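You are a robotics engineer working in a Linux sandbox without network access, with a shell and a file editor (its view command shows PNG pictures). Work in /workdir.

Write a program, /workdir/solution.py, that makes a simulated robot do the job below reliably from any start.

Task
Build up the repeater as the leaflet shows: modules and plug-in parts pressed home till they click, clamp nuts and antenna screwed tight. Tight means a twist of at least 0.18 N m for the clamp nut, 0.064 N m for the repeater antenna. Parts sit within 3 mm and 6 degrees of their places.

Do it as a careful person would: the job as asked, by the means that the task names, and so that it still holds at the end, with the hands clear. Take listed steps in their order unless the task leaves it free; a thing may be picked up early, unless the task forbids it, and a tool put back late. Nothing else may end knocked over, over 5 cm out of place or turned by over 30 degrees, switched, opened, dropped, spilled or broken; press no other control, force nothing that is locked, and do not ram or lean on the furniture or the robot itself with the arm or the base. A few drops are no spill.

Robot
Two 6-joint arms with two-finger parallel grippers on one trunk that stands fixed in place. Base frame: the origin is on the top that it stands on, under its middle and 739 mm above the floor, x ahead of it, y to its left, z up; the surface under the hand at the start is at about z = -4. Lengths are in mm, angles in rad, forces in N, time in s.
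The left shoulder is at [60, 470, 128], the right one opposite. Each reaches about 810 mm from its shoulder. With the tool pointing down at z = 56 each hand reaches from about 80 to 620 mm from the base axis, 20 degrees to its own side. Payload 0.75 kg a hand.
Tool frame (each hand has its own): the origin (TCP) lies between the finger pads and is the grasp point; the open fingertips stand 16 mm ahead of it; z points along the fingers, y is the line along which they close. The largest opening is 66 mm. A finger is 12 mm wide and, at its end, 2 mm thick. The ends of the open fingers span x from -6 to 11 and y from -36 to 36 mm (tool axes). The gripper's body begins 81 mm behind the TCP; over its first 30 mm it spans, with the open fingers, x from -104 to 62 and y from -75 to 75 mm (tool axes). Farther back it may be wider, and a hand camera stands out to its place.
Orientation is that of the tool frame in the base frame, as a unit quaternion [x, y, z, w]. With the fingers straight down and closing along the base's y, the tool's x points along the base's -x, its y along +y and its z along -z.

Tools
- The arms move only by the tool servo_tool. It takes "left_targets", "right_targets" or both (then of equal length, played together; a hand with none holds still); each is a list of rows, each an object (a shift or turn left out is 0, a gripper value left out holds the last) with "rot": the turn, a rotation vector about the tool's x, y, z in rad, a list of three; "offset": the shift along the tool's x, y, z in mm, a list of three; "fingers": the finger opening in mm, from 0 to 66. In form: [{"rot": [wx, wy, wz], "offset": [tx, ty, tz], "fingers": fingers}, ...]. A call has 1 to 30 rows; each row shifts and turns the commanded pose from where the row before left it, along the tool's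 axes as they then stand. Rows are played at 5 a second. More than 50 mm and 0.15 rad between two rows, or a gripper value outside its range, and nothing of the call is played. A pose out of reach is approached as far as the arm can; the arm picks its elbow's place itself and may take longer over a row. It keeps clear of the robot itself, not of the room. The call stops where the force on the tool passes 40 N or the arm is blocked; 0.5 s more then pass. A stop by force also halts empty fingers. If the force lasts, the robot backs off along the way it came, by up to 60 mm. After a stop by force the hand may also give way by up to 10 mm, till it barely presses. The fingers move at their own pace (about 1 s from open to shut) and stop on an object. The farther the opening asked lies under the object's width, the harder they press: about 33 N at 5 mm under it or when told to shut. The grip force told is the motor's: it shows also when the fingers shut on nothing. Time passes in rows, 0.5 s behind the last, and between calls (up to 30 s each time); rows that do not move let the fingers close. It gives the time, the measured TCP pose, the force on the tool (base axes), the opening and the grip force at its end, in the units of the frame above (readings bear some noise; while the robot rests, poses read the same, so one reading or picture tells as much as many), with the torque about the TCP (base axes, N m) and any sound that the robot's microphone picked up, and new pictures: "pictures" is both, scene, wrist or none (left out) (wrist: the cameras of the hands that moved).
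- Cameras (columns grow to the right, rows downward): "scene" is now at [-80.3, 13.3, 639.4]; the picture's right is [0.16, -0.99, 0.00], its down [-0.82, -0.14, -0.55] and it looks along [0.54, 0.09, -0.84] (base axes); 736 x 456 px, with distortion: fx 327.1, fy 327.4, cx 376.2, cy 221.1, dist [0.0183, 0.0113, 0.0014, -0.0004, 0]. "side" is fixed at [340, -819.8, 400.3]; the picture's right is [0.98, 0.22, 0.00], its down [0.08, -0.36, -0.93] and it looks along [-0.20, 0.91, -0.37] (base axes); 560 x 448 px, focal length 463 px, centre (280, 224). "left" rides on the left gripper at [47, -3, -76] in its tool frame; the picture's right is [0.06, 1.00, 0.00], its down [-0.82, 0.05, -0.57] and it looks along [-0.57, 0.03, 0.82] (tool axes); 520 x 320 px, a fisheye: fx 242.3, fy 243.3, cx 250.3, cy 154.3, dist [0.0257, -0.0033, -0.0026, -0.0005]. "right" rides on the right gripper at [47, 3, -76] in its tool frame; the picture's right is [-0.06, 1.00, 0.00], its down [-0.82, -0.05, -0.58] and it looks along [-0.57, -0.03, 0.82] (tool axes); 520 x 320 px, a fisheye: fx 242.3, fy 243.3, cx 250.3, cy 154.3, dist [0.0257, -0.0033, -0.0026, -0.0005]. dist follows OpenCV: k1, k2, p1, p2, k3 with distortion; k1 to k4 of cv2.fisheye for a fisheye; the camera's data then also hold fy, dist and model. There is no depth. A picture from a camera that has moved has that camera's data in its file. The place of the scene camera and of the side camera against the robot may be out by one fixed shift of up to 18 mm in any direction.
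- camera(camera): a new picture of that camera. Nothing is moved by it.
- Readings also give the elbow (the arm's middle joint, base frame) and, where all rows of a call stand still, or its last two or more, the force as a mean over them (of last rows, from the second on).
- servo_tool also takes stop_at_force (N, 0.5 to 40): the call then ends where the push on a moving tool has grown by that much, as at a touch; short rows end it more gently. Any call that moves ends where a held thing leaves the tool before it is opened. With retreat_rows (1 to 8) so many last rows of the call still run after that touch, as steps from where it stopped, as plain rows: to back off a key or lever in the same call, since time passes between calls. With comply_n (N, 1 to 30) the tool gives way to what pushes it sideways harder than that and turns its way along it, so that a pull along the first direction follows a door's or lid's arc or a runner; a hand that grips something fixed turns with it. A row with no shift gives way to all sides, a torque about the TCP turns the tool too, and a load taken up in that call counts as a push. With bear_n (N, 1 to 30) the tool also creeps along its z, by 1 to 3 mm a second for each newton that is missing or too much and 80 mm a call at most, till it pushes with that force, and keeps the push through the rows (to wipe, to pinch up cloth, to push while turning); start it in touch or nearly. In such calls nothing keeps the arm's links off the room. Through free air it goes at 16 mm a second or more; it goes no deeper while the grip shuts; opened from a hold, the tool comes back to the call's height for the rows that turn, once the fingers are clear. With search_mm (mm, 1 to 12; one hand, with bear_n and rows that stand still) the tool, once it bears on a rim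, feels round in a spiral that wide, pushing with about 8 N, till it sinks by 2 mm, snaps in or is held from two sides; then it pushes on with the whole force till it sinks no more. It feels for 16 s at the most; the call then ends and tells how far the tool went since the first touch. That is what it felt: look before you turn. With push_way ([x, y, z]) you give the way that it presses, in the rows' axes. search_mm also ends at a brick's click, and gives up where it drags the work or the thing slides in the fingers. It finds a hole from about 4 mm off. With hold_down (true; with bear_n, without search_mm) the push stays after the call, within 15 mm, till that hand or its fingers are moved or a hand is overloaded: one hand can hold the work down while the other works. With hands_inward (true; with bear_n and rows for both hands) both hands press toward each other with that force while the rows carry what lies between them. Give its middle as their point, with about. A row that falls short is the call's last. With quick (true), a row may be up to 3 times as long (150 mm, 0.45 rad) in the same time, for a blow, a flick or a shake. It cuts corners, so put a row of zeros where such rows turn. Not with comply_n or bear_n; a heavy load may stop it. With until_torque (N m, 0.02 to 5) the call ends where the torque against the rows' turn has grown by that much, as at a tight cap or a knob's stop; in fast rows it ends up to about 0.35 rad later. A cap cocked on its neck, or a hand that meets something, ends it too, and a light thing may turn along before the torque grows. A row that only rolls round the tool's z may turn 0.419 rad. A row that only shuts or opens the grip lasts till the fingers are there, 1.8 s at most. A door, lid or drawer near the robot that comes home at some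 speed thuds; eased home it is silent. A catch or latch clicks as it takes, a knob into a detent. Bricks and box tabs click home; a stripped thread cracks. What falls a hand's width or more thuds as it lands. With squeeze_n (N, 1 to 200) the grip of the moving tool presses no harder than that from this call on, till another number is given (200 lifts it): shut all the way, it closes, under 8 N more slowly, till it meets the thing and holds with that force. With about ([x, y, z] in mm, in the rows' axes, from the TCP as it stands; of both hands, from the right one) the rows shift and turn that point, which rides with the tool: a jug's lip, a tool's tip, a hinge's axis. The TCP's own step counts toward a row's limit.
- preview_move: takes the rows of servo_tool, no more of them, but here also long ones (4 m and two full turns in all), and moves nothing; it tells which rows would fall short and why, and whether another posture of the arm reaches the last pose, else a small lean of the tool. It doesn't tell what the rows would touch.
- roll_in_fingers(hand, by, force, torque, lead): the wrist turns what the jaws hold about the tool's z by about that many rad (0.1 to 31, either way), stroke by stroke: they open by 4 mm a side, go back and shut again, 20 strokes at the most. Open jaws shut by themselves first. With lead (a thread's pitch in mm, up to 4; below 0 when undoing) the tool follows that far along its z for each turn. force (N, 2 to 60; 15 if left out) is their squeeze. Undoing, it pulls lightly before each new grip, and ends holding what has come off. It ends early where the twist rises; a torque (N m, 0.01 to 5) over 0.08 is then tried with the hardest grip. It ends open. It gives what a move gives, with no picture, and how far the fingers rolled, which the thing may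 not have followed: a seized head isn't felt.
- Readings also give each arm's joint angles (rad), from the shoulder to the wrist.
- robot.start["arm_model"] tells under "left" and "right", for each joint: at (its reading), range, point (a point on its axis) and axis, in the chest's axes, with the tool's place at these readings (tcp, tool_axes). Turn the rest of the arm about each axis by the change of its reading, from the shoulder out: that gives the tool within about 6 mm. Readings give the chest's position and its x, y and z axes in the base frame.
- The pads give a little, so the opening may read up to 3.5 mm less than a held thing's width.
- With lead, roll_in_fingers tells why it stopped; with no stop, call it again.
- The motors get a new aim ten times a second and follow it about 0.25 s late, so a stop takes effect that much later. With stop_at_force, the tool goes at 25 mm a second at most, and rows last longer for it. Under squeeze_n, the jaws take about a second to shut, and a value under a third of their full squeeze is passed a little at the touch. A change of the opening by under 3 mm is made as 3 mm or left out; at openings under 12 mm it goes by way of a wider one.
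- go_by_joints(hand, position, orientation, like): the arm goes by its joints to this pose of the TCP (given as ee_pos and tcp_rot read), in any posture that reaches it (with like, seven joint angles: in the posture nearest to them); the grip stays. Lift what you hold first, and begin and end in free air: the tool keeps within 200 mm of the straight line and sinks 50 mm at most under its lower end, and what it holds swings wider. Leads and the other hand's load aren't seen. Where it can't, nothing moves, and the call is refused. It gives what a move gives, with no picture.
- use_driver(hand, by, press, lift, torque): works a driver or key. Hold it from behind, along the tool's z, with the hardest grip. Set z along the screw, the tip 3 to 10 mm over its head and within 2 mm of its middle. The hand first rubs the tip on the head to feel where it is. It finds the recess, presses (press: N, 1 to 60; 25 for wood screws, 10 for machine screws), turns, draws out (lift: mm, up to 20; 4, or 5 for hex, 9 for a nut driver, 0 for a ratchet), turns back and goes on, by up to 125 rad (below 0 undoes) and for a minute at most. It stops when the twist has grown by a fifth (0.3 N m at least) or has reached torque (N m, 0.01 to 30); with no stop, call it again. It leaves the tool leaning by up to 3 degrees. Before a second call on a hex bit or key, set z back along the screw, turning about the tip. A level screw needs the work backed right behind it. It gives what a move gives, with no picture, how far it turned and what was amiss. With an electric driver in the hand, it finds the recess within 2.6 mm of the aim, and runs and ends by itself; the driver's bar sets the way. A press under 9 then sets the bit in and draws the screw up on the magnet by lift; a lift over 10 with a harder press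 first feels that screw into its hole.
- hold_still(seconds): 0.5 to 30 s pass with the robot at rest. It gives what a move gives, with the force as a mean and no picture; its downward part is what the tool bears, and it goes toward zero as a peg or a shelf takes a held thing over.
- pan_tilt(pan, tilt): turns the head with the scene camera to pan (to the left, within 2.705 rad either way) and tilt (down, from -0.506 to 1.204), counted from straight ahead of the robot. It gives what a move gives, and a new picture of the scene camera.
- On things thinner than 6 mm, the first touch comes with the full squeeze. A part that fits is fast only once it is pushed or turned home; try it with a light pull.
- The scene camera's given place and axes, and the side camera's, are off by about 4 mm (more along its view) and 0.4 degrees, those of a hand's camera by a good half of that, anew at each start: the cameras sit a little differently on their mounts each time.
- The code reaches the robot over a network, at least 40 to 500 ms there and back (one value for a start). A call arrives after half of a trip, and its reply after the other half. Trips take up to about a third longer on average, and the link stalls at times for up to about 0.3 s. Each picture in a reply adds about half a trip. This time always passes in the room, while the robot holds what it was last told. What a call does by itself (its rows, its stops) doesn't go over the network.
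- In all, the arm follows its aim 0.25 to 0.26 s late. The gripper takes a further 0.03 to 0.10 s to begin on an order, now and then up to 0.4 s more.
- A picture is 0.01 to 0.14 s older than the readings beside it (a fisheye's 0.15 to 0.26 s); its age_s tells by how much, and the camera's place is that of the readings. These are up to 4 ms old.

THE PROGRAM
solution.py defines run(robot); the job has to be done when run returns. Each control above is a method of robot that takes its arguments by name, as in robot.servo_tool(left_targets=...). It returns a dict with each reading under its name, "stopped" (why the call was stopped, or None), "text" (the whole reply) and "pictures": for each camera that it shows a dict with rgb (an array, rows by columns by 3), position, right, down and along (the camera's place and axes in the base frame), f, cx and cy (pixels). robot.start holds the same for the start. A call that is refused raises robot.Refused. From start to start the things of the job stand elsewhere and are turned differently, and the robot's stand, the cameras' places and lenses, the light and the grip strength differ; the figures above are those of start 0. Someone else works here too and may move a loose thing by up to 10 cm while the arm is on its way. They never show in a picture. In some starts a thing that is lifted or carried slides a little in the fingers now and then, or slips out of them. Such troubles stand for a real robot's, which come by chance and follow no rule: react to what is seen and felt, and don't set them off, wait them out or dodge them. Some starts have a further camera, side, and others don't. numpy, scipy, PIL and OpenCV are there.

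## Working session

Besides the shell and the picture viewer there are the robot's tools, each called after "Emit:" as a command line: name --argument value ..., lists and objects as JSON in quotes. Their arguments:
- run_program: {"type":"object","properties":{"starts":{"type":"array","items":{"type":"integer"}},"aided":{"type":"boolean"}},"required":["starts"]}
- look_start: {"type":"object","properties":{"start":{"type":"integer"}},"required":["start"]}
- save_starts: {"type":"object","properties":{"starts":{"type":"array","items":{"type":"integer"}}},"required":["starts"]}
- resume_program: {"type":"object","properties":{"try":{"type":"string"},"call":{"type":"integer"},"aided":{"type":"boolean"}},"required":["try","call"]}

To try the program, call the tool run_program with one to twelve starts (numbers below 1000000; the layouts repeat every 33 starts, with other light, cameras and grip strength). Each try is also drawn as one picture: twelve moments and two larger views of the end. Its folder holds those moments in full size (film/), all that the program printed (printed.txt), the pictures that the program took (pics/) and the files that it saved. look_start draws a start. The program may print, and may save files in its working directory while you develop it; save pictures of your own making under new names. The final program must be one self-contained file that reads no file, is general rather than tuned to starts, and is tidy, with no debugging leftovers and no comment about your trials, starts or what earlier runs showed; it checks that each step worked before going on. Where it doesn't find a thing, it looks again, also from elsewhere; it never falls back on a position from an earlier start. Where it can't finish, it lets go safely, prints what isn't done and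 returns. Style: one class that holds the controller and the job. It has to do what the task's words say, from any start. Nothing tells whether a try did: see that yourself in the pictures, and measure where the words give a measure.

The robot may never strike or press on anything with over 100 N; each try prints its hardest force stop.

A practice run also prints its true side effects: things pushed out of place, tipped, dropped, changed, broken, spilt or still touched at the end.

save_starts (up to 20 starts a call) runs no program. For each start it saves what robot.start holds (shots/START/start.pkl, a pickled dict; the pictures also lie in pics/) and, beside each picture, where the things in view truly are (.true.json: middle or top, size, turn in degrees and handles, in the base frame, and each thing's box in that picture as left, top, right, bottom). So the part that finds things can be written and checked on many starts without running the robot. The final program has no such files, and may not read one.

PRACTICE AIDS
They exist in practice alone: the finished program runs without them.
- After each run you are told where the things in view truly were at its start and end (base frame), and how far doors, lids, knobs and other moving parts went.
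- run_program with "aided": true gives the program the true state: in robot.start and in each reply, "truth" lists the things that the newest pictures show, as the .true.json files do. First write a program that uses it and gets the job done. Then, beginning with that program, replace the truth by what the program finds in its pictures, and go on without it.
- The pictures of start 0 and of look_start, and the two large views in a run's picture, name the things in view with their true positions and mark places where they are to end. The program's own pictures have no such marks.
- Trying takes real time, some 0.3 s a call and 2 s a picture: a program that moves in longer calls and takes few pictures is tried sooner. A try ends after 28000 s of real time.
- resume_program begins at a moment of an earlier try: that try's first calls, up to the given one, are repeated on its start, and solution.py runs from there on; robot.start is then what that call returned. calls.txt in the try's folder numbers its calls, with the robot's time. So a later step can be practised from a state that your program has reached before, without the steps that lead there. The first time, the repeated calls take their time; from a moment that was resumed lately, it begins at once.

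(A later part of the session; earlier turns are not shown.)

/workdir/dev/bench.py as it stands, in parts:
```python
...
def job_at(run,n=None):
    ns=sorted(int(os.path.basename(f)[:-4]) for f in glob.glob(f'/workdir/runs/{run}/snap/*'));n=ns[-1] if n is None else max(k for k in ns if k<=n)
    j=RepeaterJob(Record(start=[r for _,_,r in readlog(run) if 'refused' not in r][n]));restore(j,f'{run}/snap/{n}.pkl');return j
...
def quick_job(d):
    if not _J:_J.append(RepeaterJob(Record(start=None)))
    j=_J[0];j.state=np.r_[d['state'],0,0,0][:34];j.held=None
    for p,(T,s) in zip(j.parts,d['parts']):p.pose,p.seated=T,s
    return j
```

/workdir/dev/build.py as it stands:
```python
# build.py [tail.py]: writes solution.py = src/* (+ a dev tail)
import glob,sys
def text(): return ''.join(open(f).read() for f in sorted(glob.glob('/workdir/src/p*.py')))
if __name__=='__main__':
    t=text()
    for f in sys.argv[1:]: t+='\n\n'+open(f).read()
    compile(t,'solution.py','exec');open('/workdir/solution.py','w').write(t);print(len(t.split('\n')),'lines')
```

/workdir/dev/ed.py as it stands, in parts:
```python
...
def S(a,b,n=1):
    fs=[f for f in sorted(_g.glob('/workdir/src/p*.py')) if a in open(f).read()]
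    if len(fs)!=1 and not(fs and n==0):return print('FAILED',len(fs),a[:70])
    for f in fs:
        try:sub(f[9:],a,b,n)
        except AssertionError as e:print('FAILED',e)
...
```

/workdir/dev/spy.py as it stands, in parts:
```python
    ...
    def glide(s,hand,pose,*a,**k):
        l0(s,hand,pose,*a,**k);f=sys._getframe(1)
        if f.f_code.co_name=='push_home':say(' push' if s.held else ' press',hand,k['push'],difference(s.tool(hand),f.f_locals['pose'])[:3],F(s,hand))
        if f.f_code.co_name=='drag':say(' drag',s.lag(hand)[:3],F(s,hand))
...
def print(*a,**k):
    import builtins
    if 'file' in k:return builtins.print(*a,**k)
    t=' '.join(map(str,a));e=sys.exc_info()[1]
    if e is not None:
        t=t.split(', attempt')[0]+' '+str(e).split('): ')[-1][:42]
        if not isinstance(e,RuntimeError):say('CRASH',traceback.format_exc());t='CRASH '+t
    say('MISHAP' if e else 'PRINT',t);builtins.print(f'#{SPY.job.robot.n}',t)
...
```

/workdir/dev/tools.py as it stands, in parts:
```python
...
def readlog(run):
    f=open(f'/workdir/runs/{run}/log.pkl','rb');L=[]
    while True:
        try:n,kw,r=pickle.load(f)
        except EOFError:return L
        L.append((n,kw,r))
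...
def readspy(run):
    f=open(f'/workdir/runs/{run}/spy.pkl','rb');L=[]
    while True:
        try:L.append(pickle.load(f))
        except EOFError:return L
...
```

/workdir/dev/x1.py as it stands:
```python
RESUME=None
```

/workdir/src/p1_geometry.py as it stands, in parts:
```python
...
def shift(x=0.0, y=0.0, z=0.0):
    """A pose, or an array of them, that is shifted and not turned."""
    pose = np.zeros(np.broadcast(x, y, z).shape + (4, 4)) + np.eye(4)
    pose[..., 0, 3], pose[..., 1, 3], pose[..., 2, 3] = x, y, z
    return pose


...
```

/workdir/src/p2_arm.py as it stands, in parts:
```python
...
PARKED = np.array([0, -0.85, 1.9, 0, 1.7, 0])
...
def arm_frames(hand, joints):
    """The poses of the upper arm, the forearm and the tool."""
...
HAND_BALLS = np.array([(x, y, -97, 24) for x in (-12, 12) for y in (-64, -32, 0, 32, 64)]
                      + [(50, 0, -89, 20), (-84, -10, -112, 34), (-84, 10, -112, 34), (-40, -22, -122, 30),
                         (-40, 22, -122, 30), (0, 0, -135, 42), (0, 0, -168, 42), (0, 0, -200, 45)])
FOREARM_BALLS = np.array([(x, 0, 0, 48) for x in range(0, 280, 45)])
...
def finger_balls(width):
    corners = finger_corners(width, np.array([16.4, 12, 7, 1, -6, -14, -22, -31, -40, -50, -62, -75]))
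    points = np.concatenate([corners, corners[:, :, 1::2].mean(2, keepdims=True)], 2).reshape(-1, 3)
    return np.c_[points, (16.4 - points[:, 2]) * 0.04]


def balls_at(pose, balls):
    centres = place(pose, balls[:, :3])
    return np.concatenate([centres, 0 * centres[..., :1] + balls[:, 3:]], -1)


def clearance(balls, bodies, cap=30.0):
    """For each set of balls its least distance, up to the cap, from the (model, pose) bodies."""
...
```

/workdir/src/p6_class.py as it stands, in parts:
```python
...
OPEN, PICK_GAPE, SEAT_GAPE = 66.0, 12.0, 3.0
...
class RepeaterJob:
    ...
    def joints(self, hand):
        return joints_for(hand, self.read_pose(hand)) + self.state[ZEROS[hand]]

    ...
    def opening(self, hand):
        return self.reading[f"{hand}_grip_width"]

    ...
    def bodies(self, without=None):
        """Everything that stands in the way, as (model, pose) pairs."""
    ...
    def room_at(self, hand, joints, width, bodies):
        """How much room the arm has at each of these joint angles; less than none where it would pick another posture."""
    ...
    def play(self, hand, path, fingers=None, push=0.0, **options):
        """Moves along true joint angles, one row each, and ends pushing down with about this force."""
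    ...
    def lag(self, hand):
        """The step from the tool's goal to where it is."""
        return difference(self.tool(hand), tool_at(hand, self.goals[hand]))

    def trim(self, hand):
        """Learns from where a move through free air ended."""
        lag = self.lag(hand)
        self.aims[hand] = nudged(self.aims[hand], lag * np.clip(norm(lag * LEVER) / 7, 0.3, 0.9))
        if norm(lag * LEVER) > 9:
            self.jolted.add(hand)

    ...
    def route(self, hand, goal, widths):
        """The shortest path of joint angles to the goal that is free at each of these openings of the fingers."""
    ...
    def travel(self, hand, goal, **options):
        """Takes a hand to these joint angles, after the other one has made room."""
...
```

```bash
cd /workdir/dev; cat > e4.py <<'E'
from ed import *
S('''        self.play(hand, [*self.route(hand, goal, widths), goal], **options)
''','''        path = np.r_[self.route(hand, goal, widths), [goal]]
        # The fingers wait till they have room to move.
        wait = np.argmax(self.room_at(hand, path, widths[1], self.bodies()) > 2) * ("fingers" in options)
        if wait:
            self.play(hand, path[:wait])
        self.play(hand, path[wait:], **options)
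''')
E
python e4.py; cd ..; cat src/p7_plan.py; python dev/build.py && python dev/lint.py | grep -v "unused local"
```

```text
    # ------------------------------------------------------------ planning

    def grasp_costs(self, part, poses, usable, gape):
        """By pose, hand and grasp: how awkward it is to hold the part there; infinite where it can't be."""
        grasps, bodies = part.grasps, self.bodies(part)
        costs = np.full((len(poses), len(HANDS), len(usable)), np.inf)
        pairs = np.argwhere(usable & (poses[:, 2, :3] @ grasps.poses[:, :3, 2].T < -0.3))
        for batch in np.array_split(pairs, len(pairs) // 1500 + 1):
            for side, hand in enumerate(HANDS):
                tools = poses[batch[:, 0]] @ grasps.poses[batch[:, 1]]
                joints = joints_for(hand, np.array([tools, tools @ shift(z=-STANDOFF), shift(z=part.lift) @ tools]))
                slack = np.where(abs(joints - joints[0]).max((0, 2)) < 0.7, joint_room(joints).min(0), -1)
                some = np.flatnonzero(slack > 0)
                _, fore, tool = arm_frames(hand, joints[:2, some])
                room = clearance(np.concatenate([balls_at(tool, HAND_BALLS), balls_at(fore, FOREARM_BALLS)], 2), bodies).min(0)
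                some, room = some[room > 3], room[room > 3]
                widths, gaps = grasps.widths[batch[some, 1]], np.zeros(len(some))
                for width in np.unique(widths):
                    opening, alike = min(width + gape, OPEN), some[widths == width]
                    balls = np.vstack([finger_balls(opening)]
                                      + [finger_balls(opening)[::3] - (0, 0, back, 0) for back in (20, STANDOFF)])
                    gaps[widths == width] = np.minimum(clearance(balls_at(tools[alike], balls), bodies, 4.0),
                                                       self.own_room(hand, joints[:, alike], opening).min(0))
                cost = (0.06 * np.maximum(15 - room, 0) + 0.25 * (4 - gaps) + 4 * np.maximum(0.25 - slack[some], 0)
                        + (1 + tools[some, 2, 2]) + 12 * stretch(joints[:, some]).max(0))
                costs[batch[some, 0], side, batch[some, 1]] = np.where(gaps > 0.3, cost, np.inf)
        return costs

    def free_spots(self, part):
        """Points on the table, well apart, with room for the part and the fingers."""
        x, y = np.meshgrid(np.arange(-360, 481, 20), np.arange(-260, 141, 20))
        feet = place(self.bench(), np.c_[x.ravel(), y.ravel(), 0 * x.ravel()])
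        balls = np.c_[feet + 5 * EZ, np.full(len(feet), min(norm(part.size[[0, 2]]) / 2, 45))]
        room = clearance(balls[:, None], self.bodies(part)[1:], 70.0)
        reach = np.array([abs(norm(feet - shoulder) - 440) for shoulder in SHOULDERS.values()])
        merit = np.where(room > 18, room - 0.2 * reach.min(0) - 0.05 * reach.max(0), -np.inf)
        spots = []
        while len(spots) < 14 and np.isfinite(merit.max()):
            spots.append(feet[merit.argmax()])
            merit[norm(feet - spots[-1]) < 75] = -np.inf
        return spots

    def stops_for(self, part, rests):
        """Poses in which the part can be set down on the table in one of these ways."""
        stops = np.array([shift(*spot) @ turn("z", yaw * DEG) @ rest
                          for spot in self.free_spots(part) for yaw in range(0, 360, 30) for rest in rests]).reshape(-1, 4, 4)
        return stops[clearance(balls_at(stops, part.balls), self.bodies(part)[1:]) > 15]

    def plan(self, part, aside=False):
        """The first move of the easiest way to the part's seat: a hand, a grasp and where to set it down, if at all.

        With aside the way has to lead over the table. None if there is no way.
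        """
        grasps = part.grasps
        starts, seats = part.pose @ part.twins, self.chassis() @ part.seat @ part.twins
        first = self.grasp_costs(part, starts, np.ones(len(grasps.costs), bool), PICK_GAPE)
        if not np.isfinite(first).any():
            return None
        last = self.grasp_costs(part, shift(z=part.proud) @ seats, grasps.final, SEAT_GAPE)
        take, seat = first.min(0) + grasps.costs, last.min(0) + grasps.views
        onward, stops = seat, None
        for breadth in (30, 150):
            if (take + onward).min() < (5 + 2 * REGRASP if breadth > 30 else 5 * (not aside)):
                break
            usable = np.zeros(len(grasps.costs), bool)
            for costs in (*take, *(seat + grasps.costs)):
                ranked = np.argsort(costs)[:np.isfinite(costs).sum()]
                usable[ranked[:breadth // 2]] = usable[ranked[::len(ranked) // breadth + 1]] = True
            usable[grasps.costs == 0] |= breadth > 30
            stops = self.stops_for(part, part.rests + [way for way in part.stands if abs(way[2, 0] * part.pose[2, 0]) > 0.9])
            middle = self.grasp_costs(part, stops, usable, PICK_GAPE)
            for _ in range(3):
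                via = middle + (middle + grasps.costs + onward).min((1, 2), keepdims=True) + REGRASP
                onward = np.minimum(seat, via.min(0, initial=np.inf))
        total = take + (via.min(0, initial=np.inf) if aside else onward)
        if not np.isfinite(total.min()):
            return None
        side, grasp = np.unravel_index(total.argmin(), total.shape)
        part.pose = starts[first[:, side, grasp].argmin()]
        direct = onward[side, grasp] == seat[side, grasp] and not aside
        return Record(hand=HANDS[side], index=grasp, grasp=grasps.poses[grasp], width=grasps.widths[grasp], cost=total.min(),
                      twin=part.twins[last[:, side, grasp].argmin() * direct],
                      stop=None if direct else stops[via[:, side, grasp].argmin()])

    def plan_touch(self, part, pose, point, way=0 * EX, width=0.0):
        """A hand and a tool pose that put the fingertips, a width apart, on a point of the part's top, and can go on by a way."""
        yaw, lean = (a.ravel() * DEG for a in np.meshgrid(range(0, 360, 15), range(-60, 61, 6)))
        edge = np.clip(lean / 0.3, -1, 1) * (4.85 if way.any() else 0)
        poses = shift(*point) @ shift(z=(4.85 - abs(edge)) * abs(np.sin(lean))) @ turn("z", heading(pose[:2, 0]) + yaw)
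        poses = poses @ turn("y", np.pi + lean) @ shift(edge) @ shift(*-FINGER_TIP)
        others, costs = self.bodies(part), []
        for hand in HANDS:
            joints = joints_for(hand, np.array([poses, shift(*way) @ poses, shift(z=30) @ poses, shift(*way + 30 * EZ) @ poses]))
            slack = np.where(abs(joints - joints[0]).max((0, 2)) < 1, joint_room(joints).min(0), -1)
            room = np.minimum(self.room_at(hand, joints[0], width, others + [(part.model, shift(z=-3) @ pose)]),
                              self.room_at(hand, joints[1], width, others))
            cost = (3 * abs(lean) + 6 * np.maximum(0.3 - slack, 0) + np.maximum(2.5 - room, 0) + 0.6 * (hand != self.busy)
                    + 0.1 * abs(joints[0] - self.joints(hand)).sum(1) + 12 * stretch(joints[:2]).max(0))
            costs.append(np.where((slack > 0) & (room > 0), cost, np.inf))
        side, best = np.unravel_index(np.argmin(costs), (len(HANDS), len(poses)))
        return Record(hand=HANDS[side], pose=poses[best], way=way, width=width) if np.isfinite(costs[side][best]) else None

    def plan_drag(self, part):
        """A touch that drags the part along a free, straight way to where more grasps reach it."""
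        yaws, lengths = np.arange(0, 360, 20) * DEG + heading(self.bench()[:2, 0]), np.arange(0, 121, 5)
        ways = lengths[:, None, None] * turn("z", yaws)[:, :3, 0]
        poses = shift(*np.moveaxis(ways, -1, 0)) @ part.pose
        room = clearance(balls_at(shift(z=4) @ poses, part.balls), self.bodies(part), 1.0)
        ends = (np.minimum.accumulate(room) > room[0] - 1.5) & (lengths[:, None] % 30 == 0) & (lengths[:, None] > 0)
        ends[ends] = [not unsound(part, pose, self.hiders(part)) for pose in poses[ends]]
        costs = self.grasp_costs(part, (poses[ends][:, None] @ part.twins).reshape(-1, 4, 4), part.grasps.costs < 0.4, PICK_GAPE)
        counts = np.isfinite(costs).sum((1, 2)).reshape(-1, len(part.twins)).sum(1)
        spare = clearance(balls_at(poses[ends], part.balls), self.bodies(part)[1:], 40.0)
        body, longest = part.model.boxes[0], part.pose[:3, part.size.argmax()] * part.size.max()
        points = place(part.pose, part.middle if part.kind == "antenna" else body.mean(0)) + np.outer((0, -0.2, 0.2), longest)
        width = 5.0 * (min((body[1] - body[0])[abs(part.pose[2, :3]) < 0.8]) > 17)
        for way in ways[ends][np.argsort(norm(ways[ends]) / 300 - spare / 100 - counts / counts.max(initial=1))][:8]:
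            for point in on_top(points - 2 * unit(way), [(part.model, part.pose)]):
                touch = self.plan_touch(part, part.pose, point, way, width) if np.isfinite(point[2]) else None
                if touch:
                    return touch
        raise RuntimeError("the fingers can't get at it")
2223 lines
unused top run
longest line 132
```

```bash
cd /workdir/dev; cat > near.py <<'E'
# near.py RUN n... : clearance of hand pieces to each body
from bench import *
run=sys.argv[1];L=[x for x in readlog(run) if 'refused' not in x[2]];S_=[(n,d) for tag,n,d in readspy(run) if tag in('rec','approach','grip','check_seat')]
for n in map(int,sys.argv[2:]):
    d=[d for k,d in S_ if k<=n][-1];j=quick_job(d);j.reading=L[n][2];h='left' if 'left_targets' in L[n][1] else 'right'
    _,fore,tool=arm_frames(h,j.joints(h));B=j.bodies();N='table tray room kit chassis leaflet stand b b b b'.split()
    print(n,j.joints(h).round(2),L[n][2][h+'_wrist_torque'],[l for l in L[n][2]['text'].splitlines() if 'reach' in l or 'short' in l])
    for nm,b in (('hand',balls_at(tool,HAND_BALLS)),('fingers',balls_at(tool,finger_balls(j.opening(h)))),('fore',balls_at(fore,FOREARM_BALLS))):
        c=[(float(clearance(b,[x],60.).round()),([p.name for p in j.parts if p.model is x[0]] or [N[min(i,10)]])[0],int(clearance(b[:,None],[x],60.).argmin())) for i,x in enumerate(B)]
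        print('  ',nm,sorted(c)[:3])
E
python near.py 037_start399 441 443 445 452 464; grep -n "LEAFLET" ../src/p4_things.py ../src/p5_kit.py; grep -n "^ROOM" -A6 ../src/p4_things.py
```

```text
441 [ 0.59  0.77  1.3   0.88  0.76 -1.45] [-0.07, 0.19, 0.25] []
   hand [(4.0, 'leaflet', 5), (4.0, 'right clamp nut', 4), (9.0, 'clamp bar', 4)]
   fingers [(1.0, 'rear fuse', 60), (1.0, 'table', 3), (4.0, 'chassis', 98)]
   fore [(60.0, 'antenna', 0), (60.0, 'b', 0), (60.0, 'b', 0)]
443 [ 0.59  0.76  1.29  0.88  0.77 -1.45] [-0.14, 0.23, 0.41] []
   hand [(5.0, 'right clamp nut', 4), (7.0, 'leaflet', 5), (11.0, 'clamp bar', 4)]
   fingers [(1.0, 'rear fuse', 62), (4.0, 'chassis', 98), (6.0, 'table', 63)]
   fore [(60.0, 'antenna', 0), (60.0, 'b', 0), (60.0, 'b', 0)]
445 [ 0.59  0.76  1.29  0.89  0.76 -1.42] [-0.4, 0.63, 0.26] []
   hand [(2.0, 'right clamp nut', 4), (9.0, 'leaflet', 5), (11.0, 'clamp bar', 4)]
   fingers [(3.0, 'chassis', 98), (3.0, 'rear fuse', 62), (12.0, 'table', 3)]
   fore [(60.0, 'antenna', 0), (60.0, 'b', 0), (60.0, 'b', 0)]
452 [ 0.59  0.76  1.3   0.88  0.76 -1.45] [-0.13, 0.17, 0.32] []
   hand [(5.0, 'leaflet', 5), (5.0, 'right clamp nut', 4), (9.0, 'clamp bar', 4)]
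   fingers [(1.0, 'table', 63), (2.0, 'rear fuse', 60), (4.0, 'chassis', 98)]
   fore [(60.0, 'antenna', 0), (60.0, 'b', 0), (60.0, 'b', 0)]
464 [ 0.59  0.77  1.29  0.85  0.77 -1.42] [-0.06, 0.14, 0.25] []
   hand [(4.0, 'right clamp nut', 4), (5.0, 'leaflet', 5), (9.0, 'clamp bar', 4)]
   fingers [(1.0, 'table', 63), (2.0, 'rear fuse', 60), (4.0, 'chassis', 98)]
   fore [(60.0, 'antenna', 0), (60.0, 'b', 0), (60.0, 'b', 0)]
../src/p4_things.py:54:LEAFLET = model(solid((-215, 0, -120), (215, 300, 0)))
../src/p4_things.py:55:LEAFLET_AT = shift(0, 152, 0) @ turn("x", 56 * DEG)
51:ROOM = model(solid((-800, -900, 0), (-600, 500, 900)), solid((-800, 362, 0), (1500, 600, 900)))
52-OTHER_KIT = model(solid((485, -48, 0), (730, 92, 22)), solid((485, -85, 15), (730, 115, 50)),
53-                  solid((640, -90, 0), (730, 110, 90)), solid((715, -150, 0), (1400, 400, 330)))
54-LEAFLET = model(solid((-215, 0, -120), (215, 300, 0)))
55-LEAFLET_AT = shift(0, 152, 0) @ turn("x", 56 * DEG)
56-STAND = model(solid((-50, -50, 0), (50, 50, 60)), solid((-25, -58, 0), (25, 58, 45)), solid((-58, -25, 0), (58, 25, 45)),
57-              solid((-200, -30, 0), (28, 30, 200)), solid((-250, -60, 200), (0, 60, 720)),
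```

```bash
cd /workdir; for r in runs/0{28,29,30,31,32,33,36,37}_*; do grep MISHAP $r/dbg.txt | sed -E 's/^#[0-9]+ [0-9]+ +MISHAP //' | cut -c1-60 | sort | uniq -c | sed "s|^ *|${r:5:3}/${r: -3} |"; done | awk '{printf "%s; ", $0} END{print ""}' | fold -w 4000; for r in runs/034_*; do echo -n "${r: -3}: "; grep attempt $r/printed.txt | cut -c1-70 | tr '\n' ';'; echo; done
```

```text
028/231 1 antenna it does not stand in its seat; 028/233 1 plan key it does not click; 028/233 1 squelch knob it does not stand in its seat; 028/233 1 transmitter module the held thing left the tool; the command; 028/235 1 plan key it does not click; 028/235 1 purple crystal no grasp leads to its place; 028/235 1 right clamp nut the fingers are blocked; 028/244 1 clamp bar it does not go in; 028/245 1 right clamp nut it is not where it was; 028/245 1 right clamp nut the force on the tool passed its limit at ; 028/247 1 left clamp nut the force on the tool passed its limit at ; 028/247 3 power module it is not seen; 028/247 1 power module the held thing left the tool; the commande; 028/248 7 black link it is not seen; 028/248 1 black link the fingers did not close on it; 028/256 8 antenna the fingers can't get at it; 029/249 1 brown crystal the held thing left the tool; the commande; 029/249 1 power module it does not go in; 029/249 1 receiver module it does not go in; 029/250 2 plan key it does not go in; 029/250 1 plan key no grasp leads to its place; 029/251 1 antenna it does not go in; 029/251 1 antenna it does not stand in its seat; 029/251 6 antenna the fingers did not close on it; 029/251 1 transmitter module the held thing left the tool; the command; 029/253 2 transmitter module it does not go in; 029/255 1 right clamp nut it is not seen; 029/255 7 right clamp nut the held thing left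 the tool; the commande; 030/288 1 antenna it does not go in; 030/288 1 purple crystal it is not where it was; 030/288 1 rear fuse it has slid too far in the fingers; 030/288 1 squelch knob it does not stand in its seat; 030/288 3 squelch knob it is not seen; 030/288 1 squelch knob the force on the tool passed its limit at ; 030/291 1 squelch knob it does not stand in its seat; 030/293 1 left clamp nut the held thing left the tool; the commande; 030/294 1 right clamp nut the fingers are blocked; 030/296 3 antenna it does not go in; 031/265 2 transmitter module out of reach; 031/267 8 transmitter module it is not seen in the fingers; 031/267 8 withdrawing it is not seen in the fingers; 031/268 1 front fuse it is not where it was; 031/269 1 control module it is not seen in the fingers; 031/269 2 control module the held thing left the tool; the commande; 031/269 1 right clamp nut the held thing left the tool; the commande; 031/271 1 antenna it does not stand in its seat; 031/271 1 front fuse the force on the tool passed its limit at ; 031/272 1 antenna it does not stand in its seat; 031/282 1 antenna it does not stand in its seat; 031/286 1 left clamp nut the fingers are blocked; 031/286 1 rear fuse the held thing left the tool; the commande; 032/306 1 front fuse the force on the tool passed its limit at ; 032/307 1 left clamp nut it is not seen; 032/307 1 left clamp nut the held thing left the tool; the commande; 032/307 6 right clamp nut it is not seen; 032/307 2 right clamp nut no free way for the arm; 032/310 1 front fuse the force on the tool passed its limit at ; 032/311 1 clamp bar the held thing left the tool; the commande; 032/311 1 pink crystal the held thing left the tool; the commande; 032/311 1 receiver module it is not where it was; 032/311 1 right clamp nut it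 is not where it was; 033/298 4 control module it is not seen; 033/298 1 control module out of reach; 033/298 1 control module the fingers are blocked; 033/298 1 front fuse it is not where it was; 033/300 1 antenna it does not stand in its seat; 033/304 1 control module it does not stand in its seat; 033/304 7 control module it is not seen; 033/304 1 power module it is not where it was; 033/313 2 squelch knob it is not seen; 033/313 1 teal crystal it hangs by its edge; 033/314 1 orange link the held thing left the tool; the commande; 033/318 1 left clamp nut the fingers did not close on it; 033/318 1 left clamp nut the held thing left the tool; the commande; 033/318 1 orange link it hangs by its edge; 033/321 1 rear fuse it has slid too far in the fingers; 033/325 1 antenna 
it does not go in; 033/325 1 purple crystal the force on the tool passed its limit at ; 033/325 1 squelch knob the force on the tool passed its limit at ; 036/369 1 left clamp nut the force on the tool passed its limit at ; 036/390 1 power module it has slid too far in the fingers; 036/390 1 squelch knob it hangs by its edge; 036/390 1 transmitter module the held thing left the tool; the command; 036/394 1 control module the held thing left the tool; the commande; 036/395 1 power module the held thing left the tool; the commande; 036/395 1 right clamp nut it does not stand in its seat; 037/398 1 receiver module the held thing left the tool; the commande; 037/398 1 right clamp nut the held thing left the tool; the commande; 037/399 2 rear fuse the fingers are blocked; 037/399 1 squelch knob the fingers are blocked; 037/401 1 brown crystal the held thing left the tool; the commande; 037/401 1 rear fuse the held thing left the tool; the commande; 037/409 1 white link it is not where it was; 037/410 2 right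 clamp nut the fingers are blocked; 037/411 1 power module the held thing left the tool; the commande; 037/420 1 control module it is not where it was; 037/421 1 power module the held thing left the tool; the commande; 037/421 1 rear fuse it hangs by its edge; 037/424 2 antenna it does not stand in its seat; 037/424 1 antenna it hangs by its edge; 037/424 1 squelch knob it does not stand in its seat; 037/424 3 squelch knob it is not seen; 
330: 
331: transmitter module, attempt 1: stopped in row 4 (left hand): the force;
334: clamp bar, attempt 1: stopped in row 5 (left hand): the held thing lef;
337: 
338: receiver module, attempt 1: it is not where it was;antenna, attempt 1: the fingers are blocked;
342: orange link, attempt 1: the fingers did not close on it;
346: front fuse, attempt 1: the fingers did not close on it;front fuse, attempt 2: stopped in row 3 (right hand): the held thing l;front fuse, attempt 3: it does not click;squelch knob, attempt 1: it is not seen;squelch knob, attempt 2: it is not seen;squelch knob, attempt 3: it is not seen;squelch knob, attempt 4: it is not seen;squelch knob, attempt 5: it is not seen;squelch knob, attempt 6: it is not seen;squelch knob, attempt 7: it is not seen;squelch knob, attempt 8: it is not seen;
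348: 
351: rear fuse, attempt 1: it hangs by its edge;
352: 
354: power module, attempt 1: stopped in row 11 (left hand): the held thing;power module, attempt 2: stopped in row 4 (left hand): the force on th;transmitter module, attempt 1: it does not stand in its seat;plan key, attempt 1: it does not go in;
358: rear fuse, attempt 1: it hangs by its edge;
```

```bash
cd /workdir; for r in runs/0{30,31,32,33,36,37}_*; do grep -A1 " settle " $r/dbg.txt | grep -v "^--" | sed -E 's/^(#[0-9]+) [0-9]+ +/\1 /' | cut -c1-62 | paste - - | sed "s|^|${r: -3} |"; done | cut -c1-135 | head -70
```

```text
283 #443 settle [2.6 0.4 2.9] [1.4 1.4 3.5]	#448 fingers 0 -> 24.8 off [ 1.8 -0.3  2.3] moved [-1.1 -0.7 -
283 #529 settle [-0.3  2.1 -1.6] [-1.4  5.4  3.2]	#532 fingers 0 -> 18.7 off [-1.6  0.4  0.2] moved [ 0.3 -0.2 -
283 #553 settle [-1.7  2.5 -1. ] [-1.7 13.6  6.2]	#558 fingers 0 -> 18.9 off [ 0.7  1.8 -1.1] moved [-0.4 -0.9  
284 #486 settle [-2.7 -1.7 -2.9] [0.9 0.8 3.4]	#491 fingers 0 -> 25.1 off [-1.5 -1.8 -1.1] moved [-0.4 -0.4 -
284 #613 settle [ 0.8 -1.6  2.9] [ 1.4 -1.1  3.6]	#616 fingers 0 -> 19.0 off [-1.5  0.2 -1.5] moved [-0.2 -0.2 -
284 #732 settle [ 2.5 -0.7 -0.6] [1.2 1.6 4.2]	#741 stroke 5.3 0.04 False 5.30 [-0.1  0.4 -1.1] [ 6.6 10.4  5
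288 #27 settle [-0.9 -1.6 -1.9] [ 1.2 -0.8  3.6]	#30 fingers 0 -> 59.8 off [-1.   0.1 -1.4] moved [ 0.   0.1 -0
288 #390 settle [-1.  -1.3  5. ] [-2.7  8.6  2.3]	#395 fingers 0 -> 42.9 off [-1.9  2.  -0.4] moved [-0.1  0.4 -
288 #575 settle [ 0.9 -0.4  2.7] [ 1.7 -1.   3.2]	#578 fingers 0 -> 18.9 off [-2.1  0.5 -1.2] moved [-0.2 -0.7  
288 #640 settle [ 1.5  1.4 -1.6] [0.5 0.1 3.3]	#643 fingers 0 -> 18.9 off [ 0.2  1.6 -0.8] moved [-0.1 -0.4 -
288 #708 settle [-1.7  2.6 -0.3] [ 1.1 -1.1  3.4]	#713 fingers 0 -> 18.9 off [-2.1  0.3  0.1] moved [ 0.1 -0.2  
290 #311 settle [-2.6  0.1 -5.6] [ 4.3 -6.1  2.4]	#322 stroke 5.3 0.11 False 5.29 [ 0.5  0.  -0.7] [-1.6  1.7  0
290 #430 settle [-0.1 -1.2 -2.2] [0.7 0.5 3.1]	#433 fingers 0 -> 42.9 off [-0.1 -1.2 -0.6] moved [-0.2  0.5 -
290 #589 settle [ 2.1  1.9 -1. ] [ 0.2 -1.5  3.5]	#594 fingers 0 -> 18.9 off [ 1.2  2.  -0.9] moved [-0.1  0.1 -
290 #627 settle [2.5 0.2 1.4] [-5.8 -1.9  2.8]	#630 fingers 0 -> 18.9 off [0.9 1.  0.4] moved [-0.3 -0.1 -0.3
293 #718 settle [ 0.1 -3.  -2. ] [0.4 0.9 3.3]	#729 stroke 5.3 0.04 False 5.29 [ 0.  -1.  -2.9] [5.2 7.6 3.6]
294 #294 settle [0.6 0.2 5.9] [0.1 0.7 3.5]	#298 MISHAP right clamp nut the fingers are blocked
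295 #203 settle [ 1.4 -1.6  5.5] [-0.2  1.8  3.1]	#206 fingers 0 -> 24.5 off [ 0.9  1.9 -0.1] moved [-0.  0. -0.
295 #383 settle [1.1 0.2 2.6] [0.9 0.6 3.4]	#388 fingers 0 -> 42.7 off [-1.6 -1.5 -1.9] moved [ 1.   0.9 -
295 #519 settle [-1.9  1.3 -1.2] [ 0.4 -2.5  3.4]	#524 fingers 0 -> 24.7 off [ 0.6  1.9 -1.6] moved [-0.9 -0.5 -
295 #583 settle [1.6 0.8 1.8] [0.7 0.2 3.7]	#586 fingers 0 -> 18.7 off [-0.5  0.6  1.8] moved [-0.7  0.5 -
296 #305 settle [-0.1 -2.4 -2.4] [4.2 5.  2.8]	#314 stroke 5.3 0.11 False 5.29 [-0.9 -0.8  1. ] [ 0.4 -0.6  1
296 #739 settle [-2.6 -0.4 -4.6] [5.6 1.1 2.2]	#742 fingers 0 -> 12.2 off [-1.6  1.   1. ] moved [-0.1 -0.1 -
296 #1004 settle [1.4 0.3 3.3] [ 1.4 -1.8  3.8]	#1007 fingers 0 -> 12.4 off [-0.8  1.4 -0.1] moved [ 0.2  0.1 
265 #157 settle [5.7 7.5 0.4] [ 7.  14.8  6.5]	#159 servo_tool: None | left hand out of reach, approached as 
265 #173 settle [ 3.9  4.3 -0.2] [ 6.4 10.5  5.1]	#177 servo_tool: None | left hand out of reach, approached as 
265 #190 settle [0.7 5.3 0.3] [2.5 9.2 6.9]	#195 fingers 0 -> 60.0 off [2.2 1.1 2.7] moved [-2.  -1.  -1.3
265 #440 settle [ 1.3  1.5 -1.8] [ 0.5 -0.   3.1]	#443 fingers 0 -> 43.0 off [-0.1  1.4 -1.9] moved [ 0.1 -0.4  
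265 #506 settle [-0.6  2.8 -0.5] [-3.1 12.   1.7]	#511 fingers 0 -> 42.8 off [-0.7  2.3 -1.5] moved [ 0.  0. -0.
265 #544 settle [ 0.3 -2.5  5.3] [ 1.6 -1.7  2.7]	#547 fingers 0 -> 25.0 off [-1.   0.3 -0.4] moved [ 0.5  0.5 -
265 #568 settle [-2.  -1.3 -3.8] [-1.4 -0.7  3.3]	#571 fingers 0 -> 25.0 off [-0.7 -1.8 -1.6] moved [0. 0. 0.] 3
268 #430 settle [ 1.6  1.3 -1.5] [ 5.9 -8.9  4.4]	#433 fingers 0 -> 42.9 off [0.2 0.4 1.1] moved [-0.5  0.3 -2. 
272 #105 settle [-2.2  1.   0.7] [-0.5 -0.6  3.4]	#108 fingers 0 -> 31.7 off [0.  0.8 1.2] moved [ 0.1  0.  -0.5
272 #204 settle [-1.4  1.5 -2.7] [ 1.5 -3.6  2.2]	#207 fingers 0 -> 24.3 off [-0.8  0.2  0.1] moved [-0.5 -0.2 -
272 #321 settle [-2.1 -2.  -0.4] [-10.1  14.6  -3. ]	#330 stroke 5.3 0.11 False 5.29 [-0.9  0.2 -6.4] [-5.2  5.9 -4
272 #431 settle [ 0.2  2.7 -3.2] [-1.5  4.8  5.4]	#434 fingers 0 -> 42.9 off [ 0.8  0.5 -0.2] moved [ 0.3  0.4 -
272 #466 settle [ 0.2  1.3 -2.4] [ 2.3 -5.   4.4]	#469 fingers 0 -> 42.9 off [ 0.4  1.7 -0.6] moved [-1.   0.6 -
272 #640 settle [ 3.4  2.1 -1.7] [-2.8 14.   2.6]	#645 fingers 0 -> 18.9 off [ 1.   3.2 -2.4] moved [ 1.6  0.1 -
272 #707 settle [1.  0.9 2.8] [-2.7 -7.8  2.5]	#710 fingers 0 -> 18.9 off [0.3 0.3 2.3] moved [-0.3  0.3 -0.8
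282 #294 settle [ 0.5 -1.   4. ] [0.3 1.  3.2]	#305 stroke 5.3 0.11 False 5.29 [-0.4  1.2 -0.5] [ 8.  11.   4
282 #367 settle [1.2 0.8 3. ] [0.9 1.5 3.4]	#370 fingers 0 -> 43.0 off [ 0.9 -1.2 -0.6] moved [0. 0. 0.] 2
286 #204 settle [ 0.6 -2.  -2. ] [2.  3.  3.2]	#208 MISHAP left clamp nut the fingers are blocked
286 #231 settle [0.3 1.9 2. ] [ 1.3 -1.8  3.2]	#234 fingers 0 -> 24.8 off [-0.2  0.4 -0.4] moved [-0.3  0.2 -
286 #524 settle [ 4.4 -1.5  1.6] [-2.  10.2  6.6]	#527 fingers 0 -> 24.8 off [ 0.1 -0.9  2.1] moved [ 0.2 -0.3 -
292 #25 settle [-2.4 -0.5 -2.6] [-1.5 -0.9  3. ]	#28 fingers 0 -> 59.8 off [-0.6  1.7 -0.1] moved [ 0.3 -0.5 -0
292 #493 settle [-1.6  2.4 -0.8] [-0.7  6.5  5.4]	#496 fingers 0 -> 25.0 off [-0.  -0.1  0.6] moved [ 0.1 -0.2  
297 #202 settle [ 1.6 -0.4  2.2] [-6.6 13.8  1.1]	#207 fingers 0 -> 24.8 off [-2.   2.2 -3.3] moved [ 0.5 -1.3  
297 #402 settle [-2.1  2.3 -2.5] [0.2 1.9 3.1]	#407 fingers 0 -> 42.8 off [-1.4  2.2  0.1] moved [-0.6 -0.5 -
297 #520 settle [ 2.1  1.4 -0.3] [-2.4 12.8  4.3]	#523 fingers 0 -> 24.8 off [-1.8  1.3  0. ] moved [ 1.2 -0.9 -
297 #556 settle [1.4 2.2 0.2] [-2.7 13.5  2. ]	#561 fingers 0 -> 18.9 off [ 0.1  1.8 -0.6] moved [ 0.2  0.2 -
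299 #541 settle [5.4 1.2 0.4] [-3.3 16.7  4.7]	#544 fingers 0 -> 24.8 off [0.6 1.  0.2] moved [ 2.7 -0.2 -0.1
299 #566 settle [ 0.7 -0.3  2.7] [ 0.1 -4.   3.6]	#571 fingers 0 -> 18.8 off [ 0.6  1.7 -1.2] moved [ 0.1 -0.3 -
303 #138 settle [ 0.7 -2.4  1.2] [-5.6  3.4  2.3]	#141 fingers 0 -> 31.7 off [ 1.  -0.3  0.5] moved [-0.2  0.2 -
303 #595 settle [ 0.2 -1.7 -2.3] [-0.5 -1.6  3.4]	#598 fingers 0 -> 18.9 off [ 1.8 -0.1 -1.5] moved [-0.1 -0.3 -
306 #672 settle [ 1.5 -2.9 -0.7] [0.9 0.4 4. ]	#675 fingers 0 -> 18.8 off [ 0.8 -1.  -1.2] moved [-0.3  0.3  
307 #62 settle [-0.3  0.3 -3. ] [18.6 -3.2 -2.5]	#65 fingers 0 -> 59.5 off [ 0.1 -0.8 -0.6] moved [0. 0. 0.] 30
308 #102 settle [-0.4  0.7 -2.9] [11.5  2.6 -3.2]	#107 fingers 0 -> 59.6 off [-0.4 -0.6 -0.5] moved [-0.  -0.1 -
308 #461 settle [-0.3  0.4 -3.4] [ 0.  -1.6  3.4]	#464 fingers 0 -> 24.8 off [ 0.3  0.8 -2.3] moved [-0.2  0.3 -
308 #540 settle [-0.  -1.4 -4.9] [1.3 0.7 3.3]	#543 fingers 0 -> 18.8 off [ 0.5 -0.7 -1. ] moved [0. 0. 0.] 3
309 #499 settle [ 2.3  1.7 -0.4] [-4.8 16.   1.6]	#502 fingers 0 -> 24.9 off [ 0.7  1.7 -0.2] moved [ 2.4 -0.3  
309 #581 settle [-1.7 -3.  -2. ] [-1.5 -5.7  3.8]	#584 fingers 0 -> 18.8 off [-0.4 -0.7 -1. ] moved [0. 0. 0.] 3
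310 #480 settle [4.7 1.1 0. ] [ 2.5  5.1 10.3]	#483 fingers 0 -> 24.8 off [-0.7 -0.8  0.4] moved [-0.3  0.2 -
310 #554 settle [4.4 0.  0.7] [-2.4 12.2  4.9]	#557 fingers 0 -> 24.8 off [-0.  -0.7  0.8] moved [ 0.6 -0.9  
310 #691 settle [ 3.7 -1.9  7.5] [-14.3  13.8  -0.2]	#696 fingers 0 -> 18.9 off [ 1.1  1.9 -3.9] moved [-5.2 -3.8 -
310 #740 settle [2.2 0.8 3. ] [0.8 0.3 3.8]	#743 fingers 0 -> 12.6 off [ 0.3 -1.3  0.2] moved [-0.  -0.1 -
311 #315 settle [ 0.8 -2.6 -3.4] [-10.1 -13.1  -2.3]	#326 stroke 5.3 0.11 False 5.29 [-0.8  0.6  1.2] [-5.5 -6.4 -5
311 #789 settle [1.8 0.6 1.7] [0.9 2.1 4.2]	#800 stroke 5.3 0.04 False 5.29 [-0.  -0.9 -1. ] [-1.2 -2.3  0
298 #157 settle [4.8 8.9 0.5] [ 6.9 15.1  6.5]	#157 MISHAP control module the fingers are blocked
298 #169 settle [ 4.6  6.2 -0.7] [ 6.5 11.7  5.9]	#171 servo_tool: None | left hand out of reach, approached as 
298 #185 settle [2.1 3.2 0.1] [3.5 6.1 4.3]	#190 fingers 0 -> 60.1 off [ 2.4 -0.1  1.1] moved [-1.5 -0.7 -
```

```bash
cd /workdir/dev; cat > e5.py <<'E'
from ed import *
S('''                self.glide(hand, shift(z=8 + max(self.lag(hand)[2], 0)) @ goal, 2, 2)
                self.trim(hand)
''','''                above = shift(z=7 + max(self.lag(hand)[2], 0)) @ goal
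                self.glide(hand, shift(z=8) @ above, 5)
                self.glide(hand, above, 2, 2)
                self.trim(hand)
''')
E
python e5.py; cd ..; python dev/build.py && python dev/lint.py | grep -v "unused local"; python dev/build.py dev/spy.py dev/x1.py; cd dev; python - <<'E'
from bench import *
j=job_at('036_start373',373);L=[x for x in readlog('036_start373') if 'refused' not in x[2]]
j.reading=L[385][2];goal=j.joints('left');j.reading=L[384][2];j.busy='left';j.jolted=set()
j.play=lambda h,p,**o:print(len(p),o);j.trim=lambda h:0
j.travel('left',goal,fingers=OPEN,pictures='wrist');j.travel('left',goal);j.travel('left',PARKED,fingers=0)
E
```

```text
2225 lines
unused top run
longest line 132
2344 lines
22 {'fingers': 66.0, 'pictures': 'wrist'}
18 {}
33 {'fingers': 0}
```

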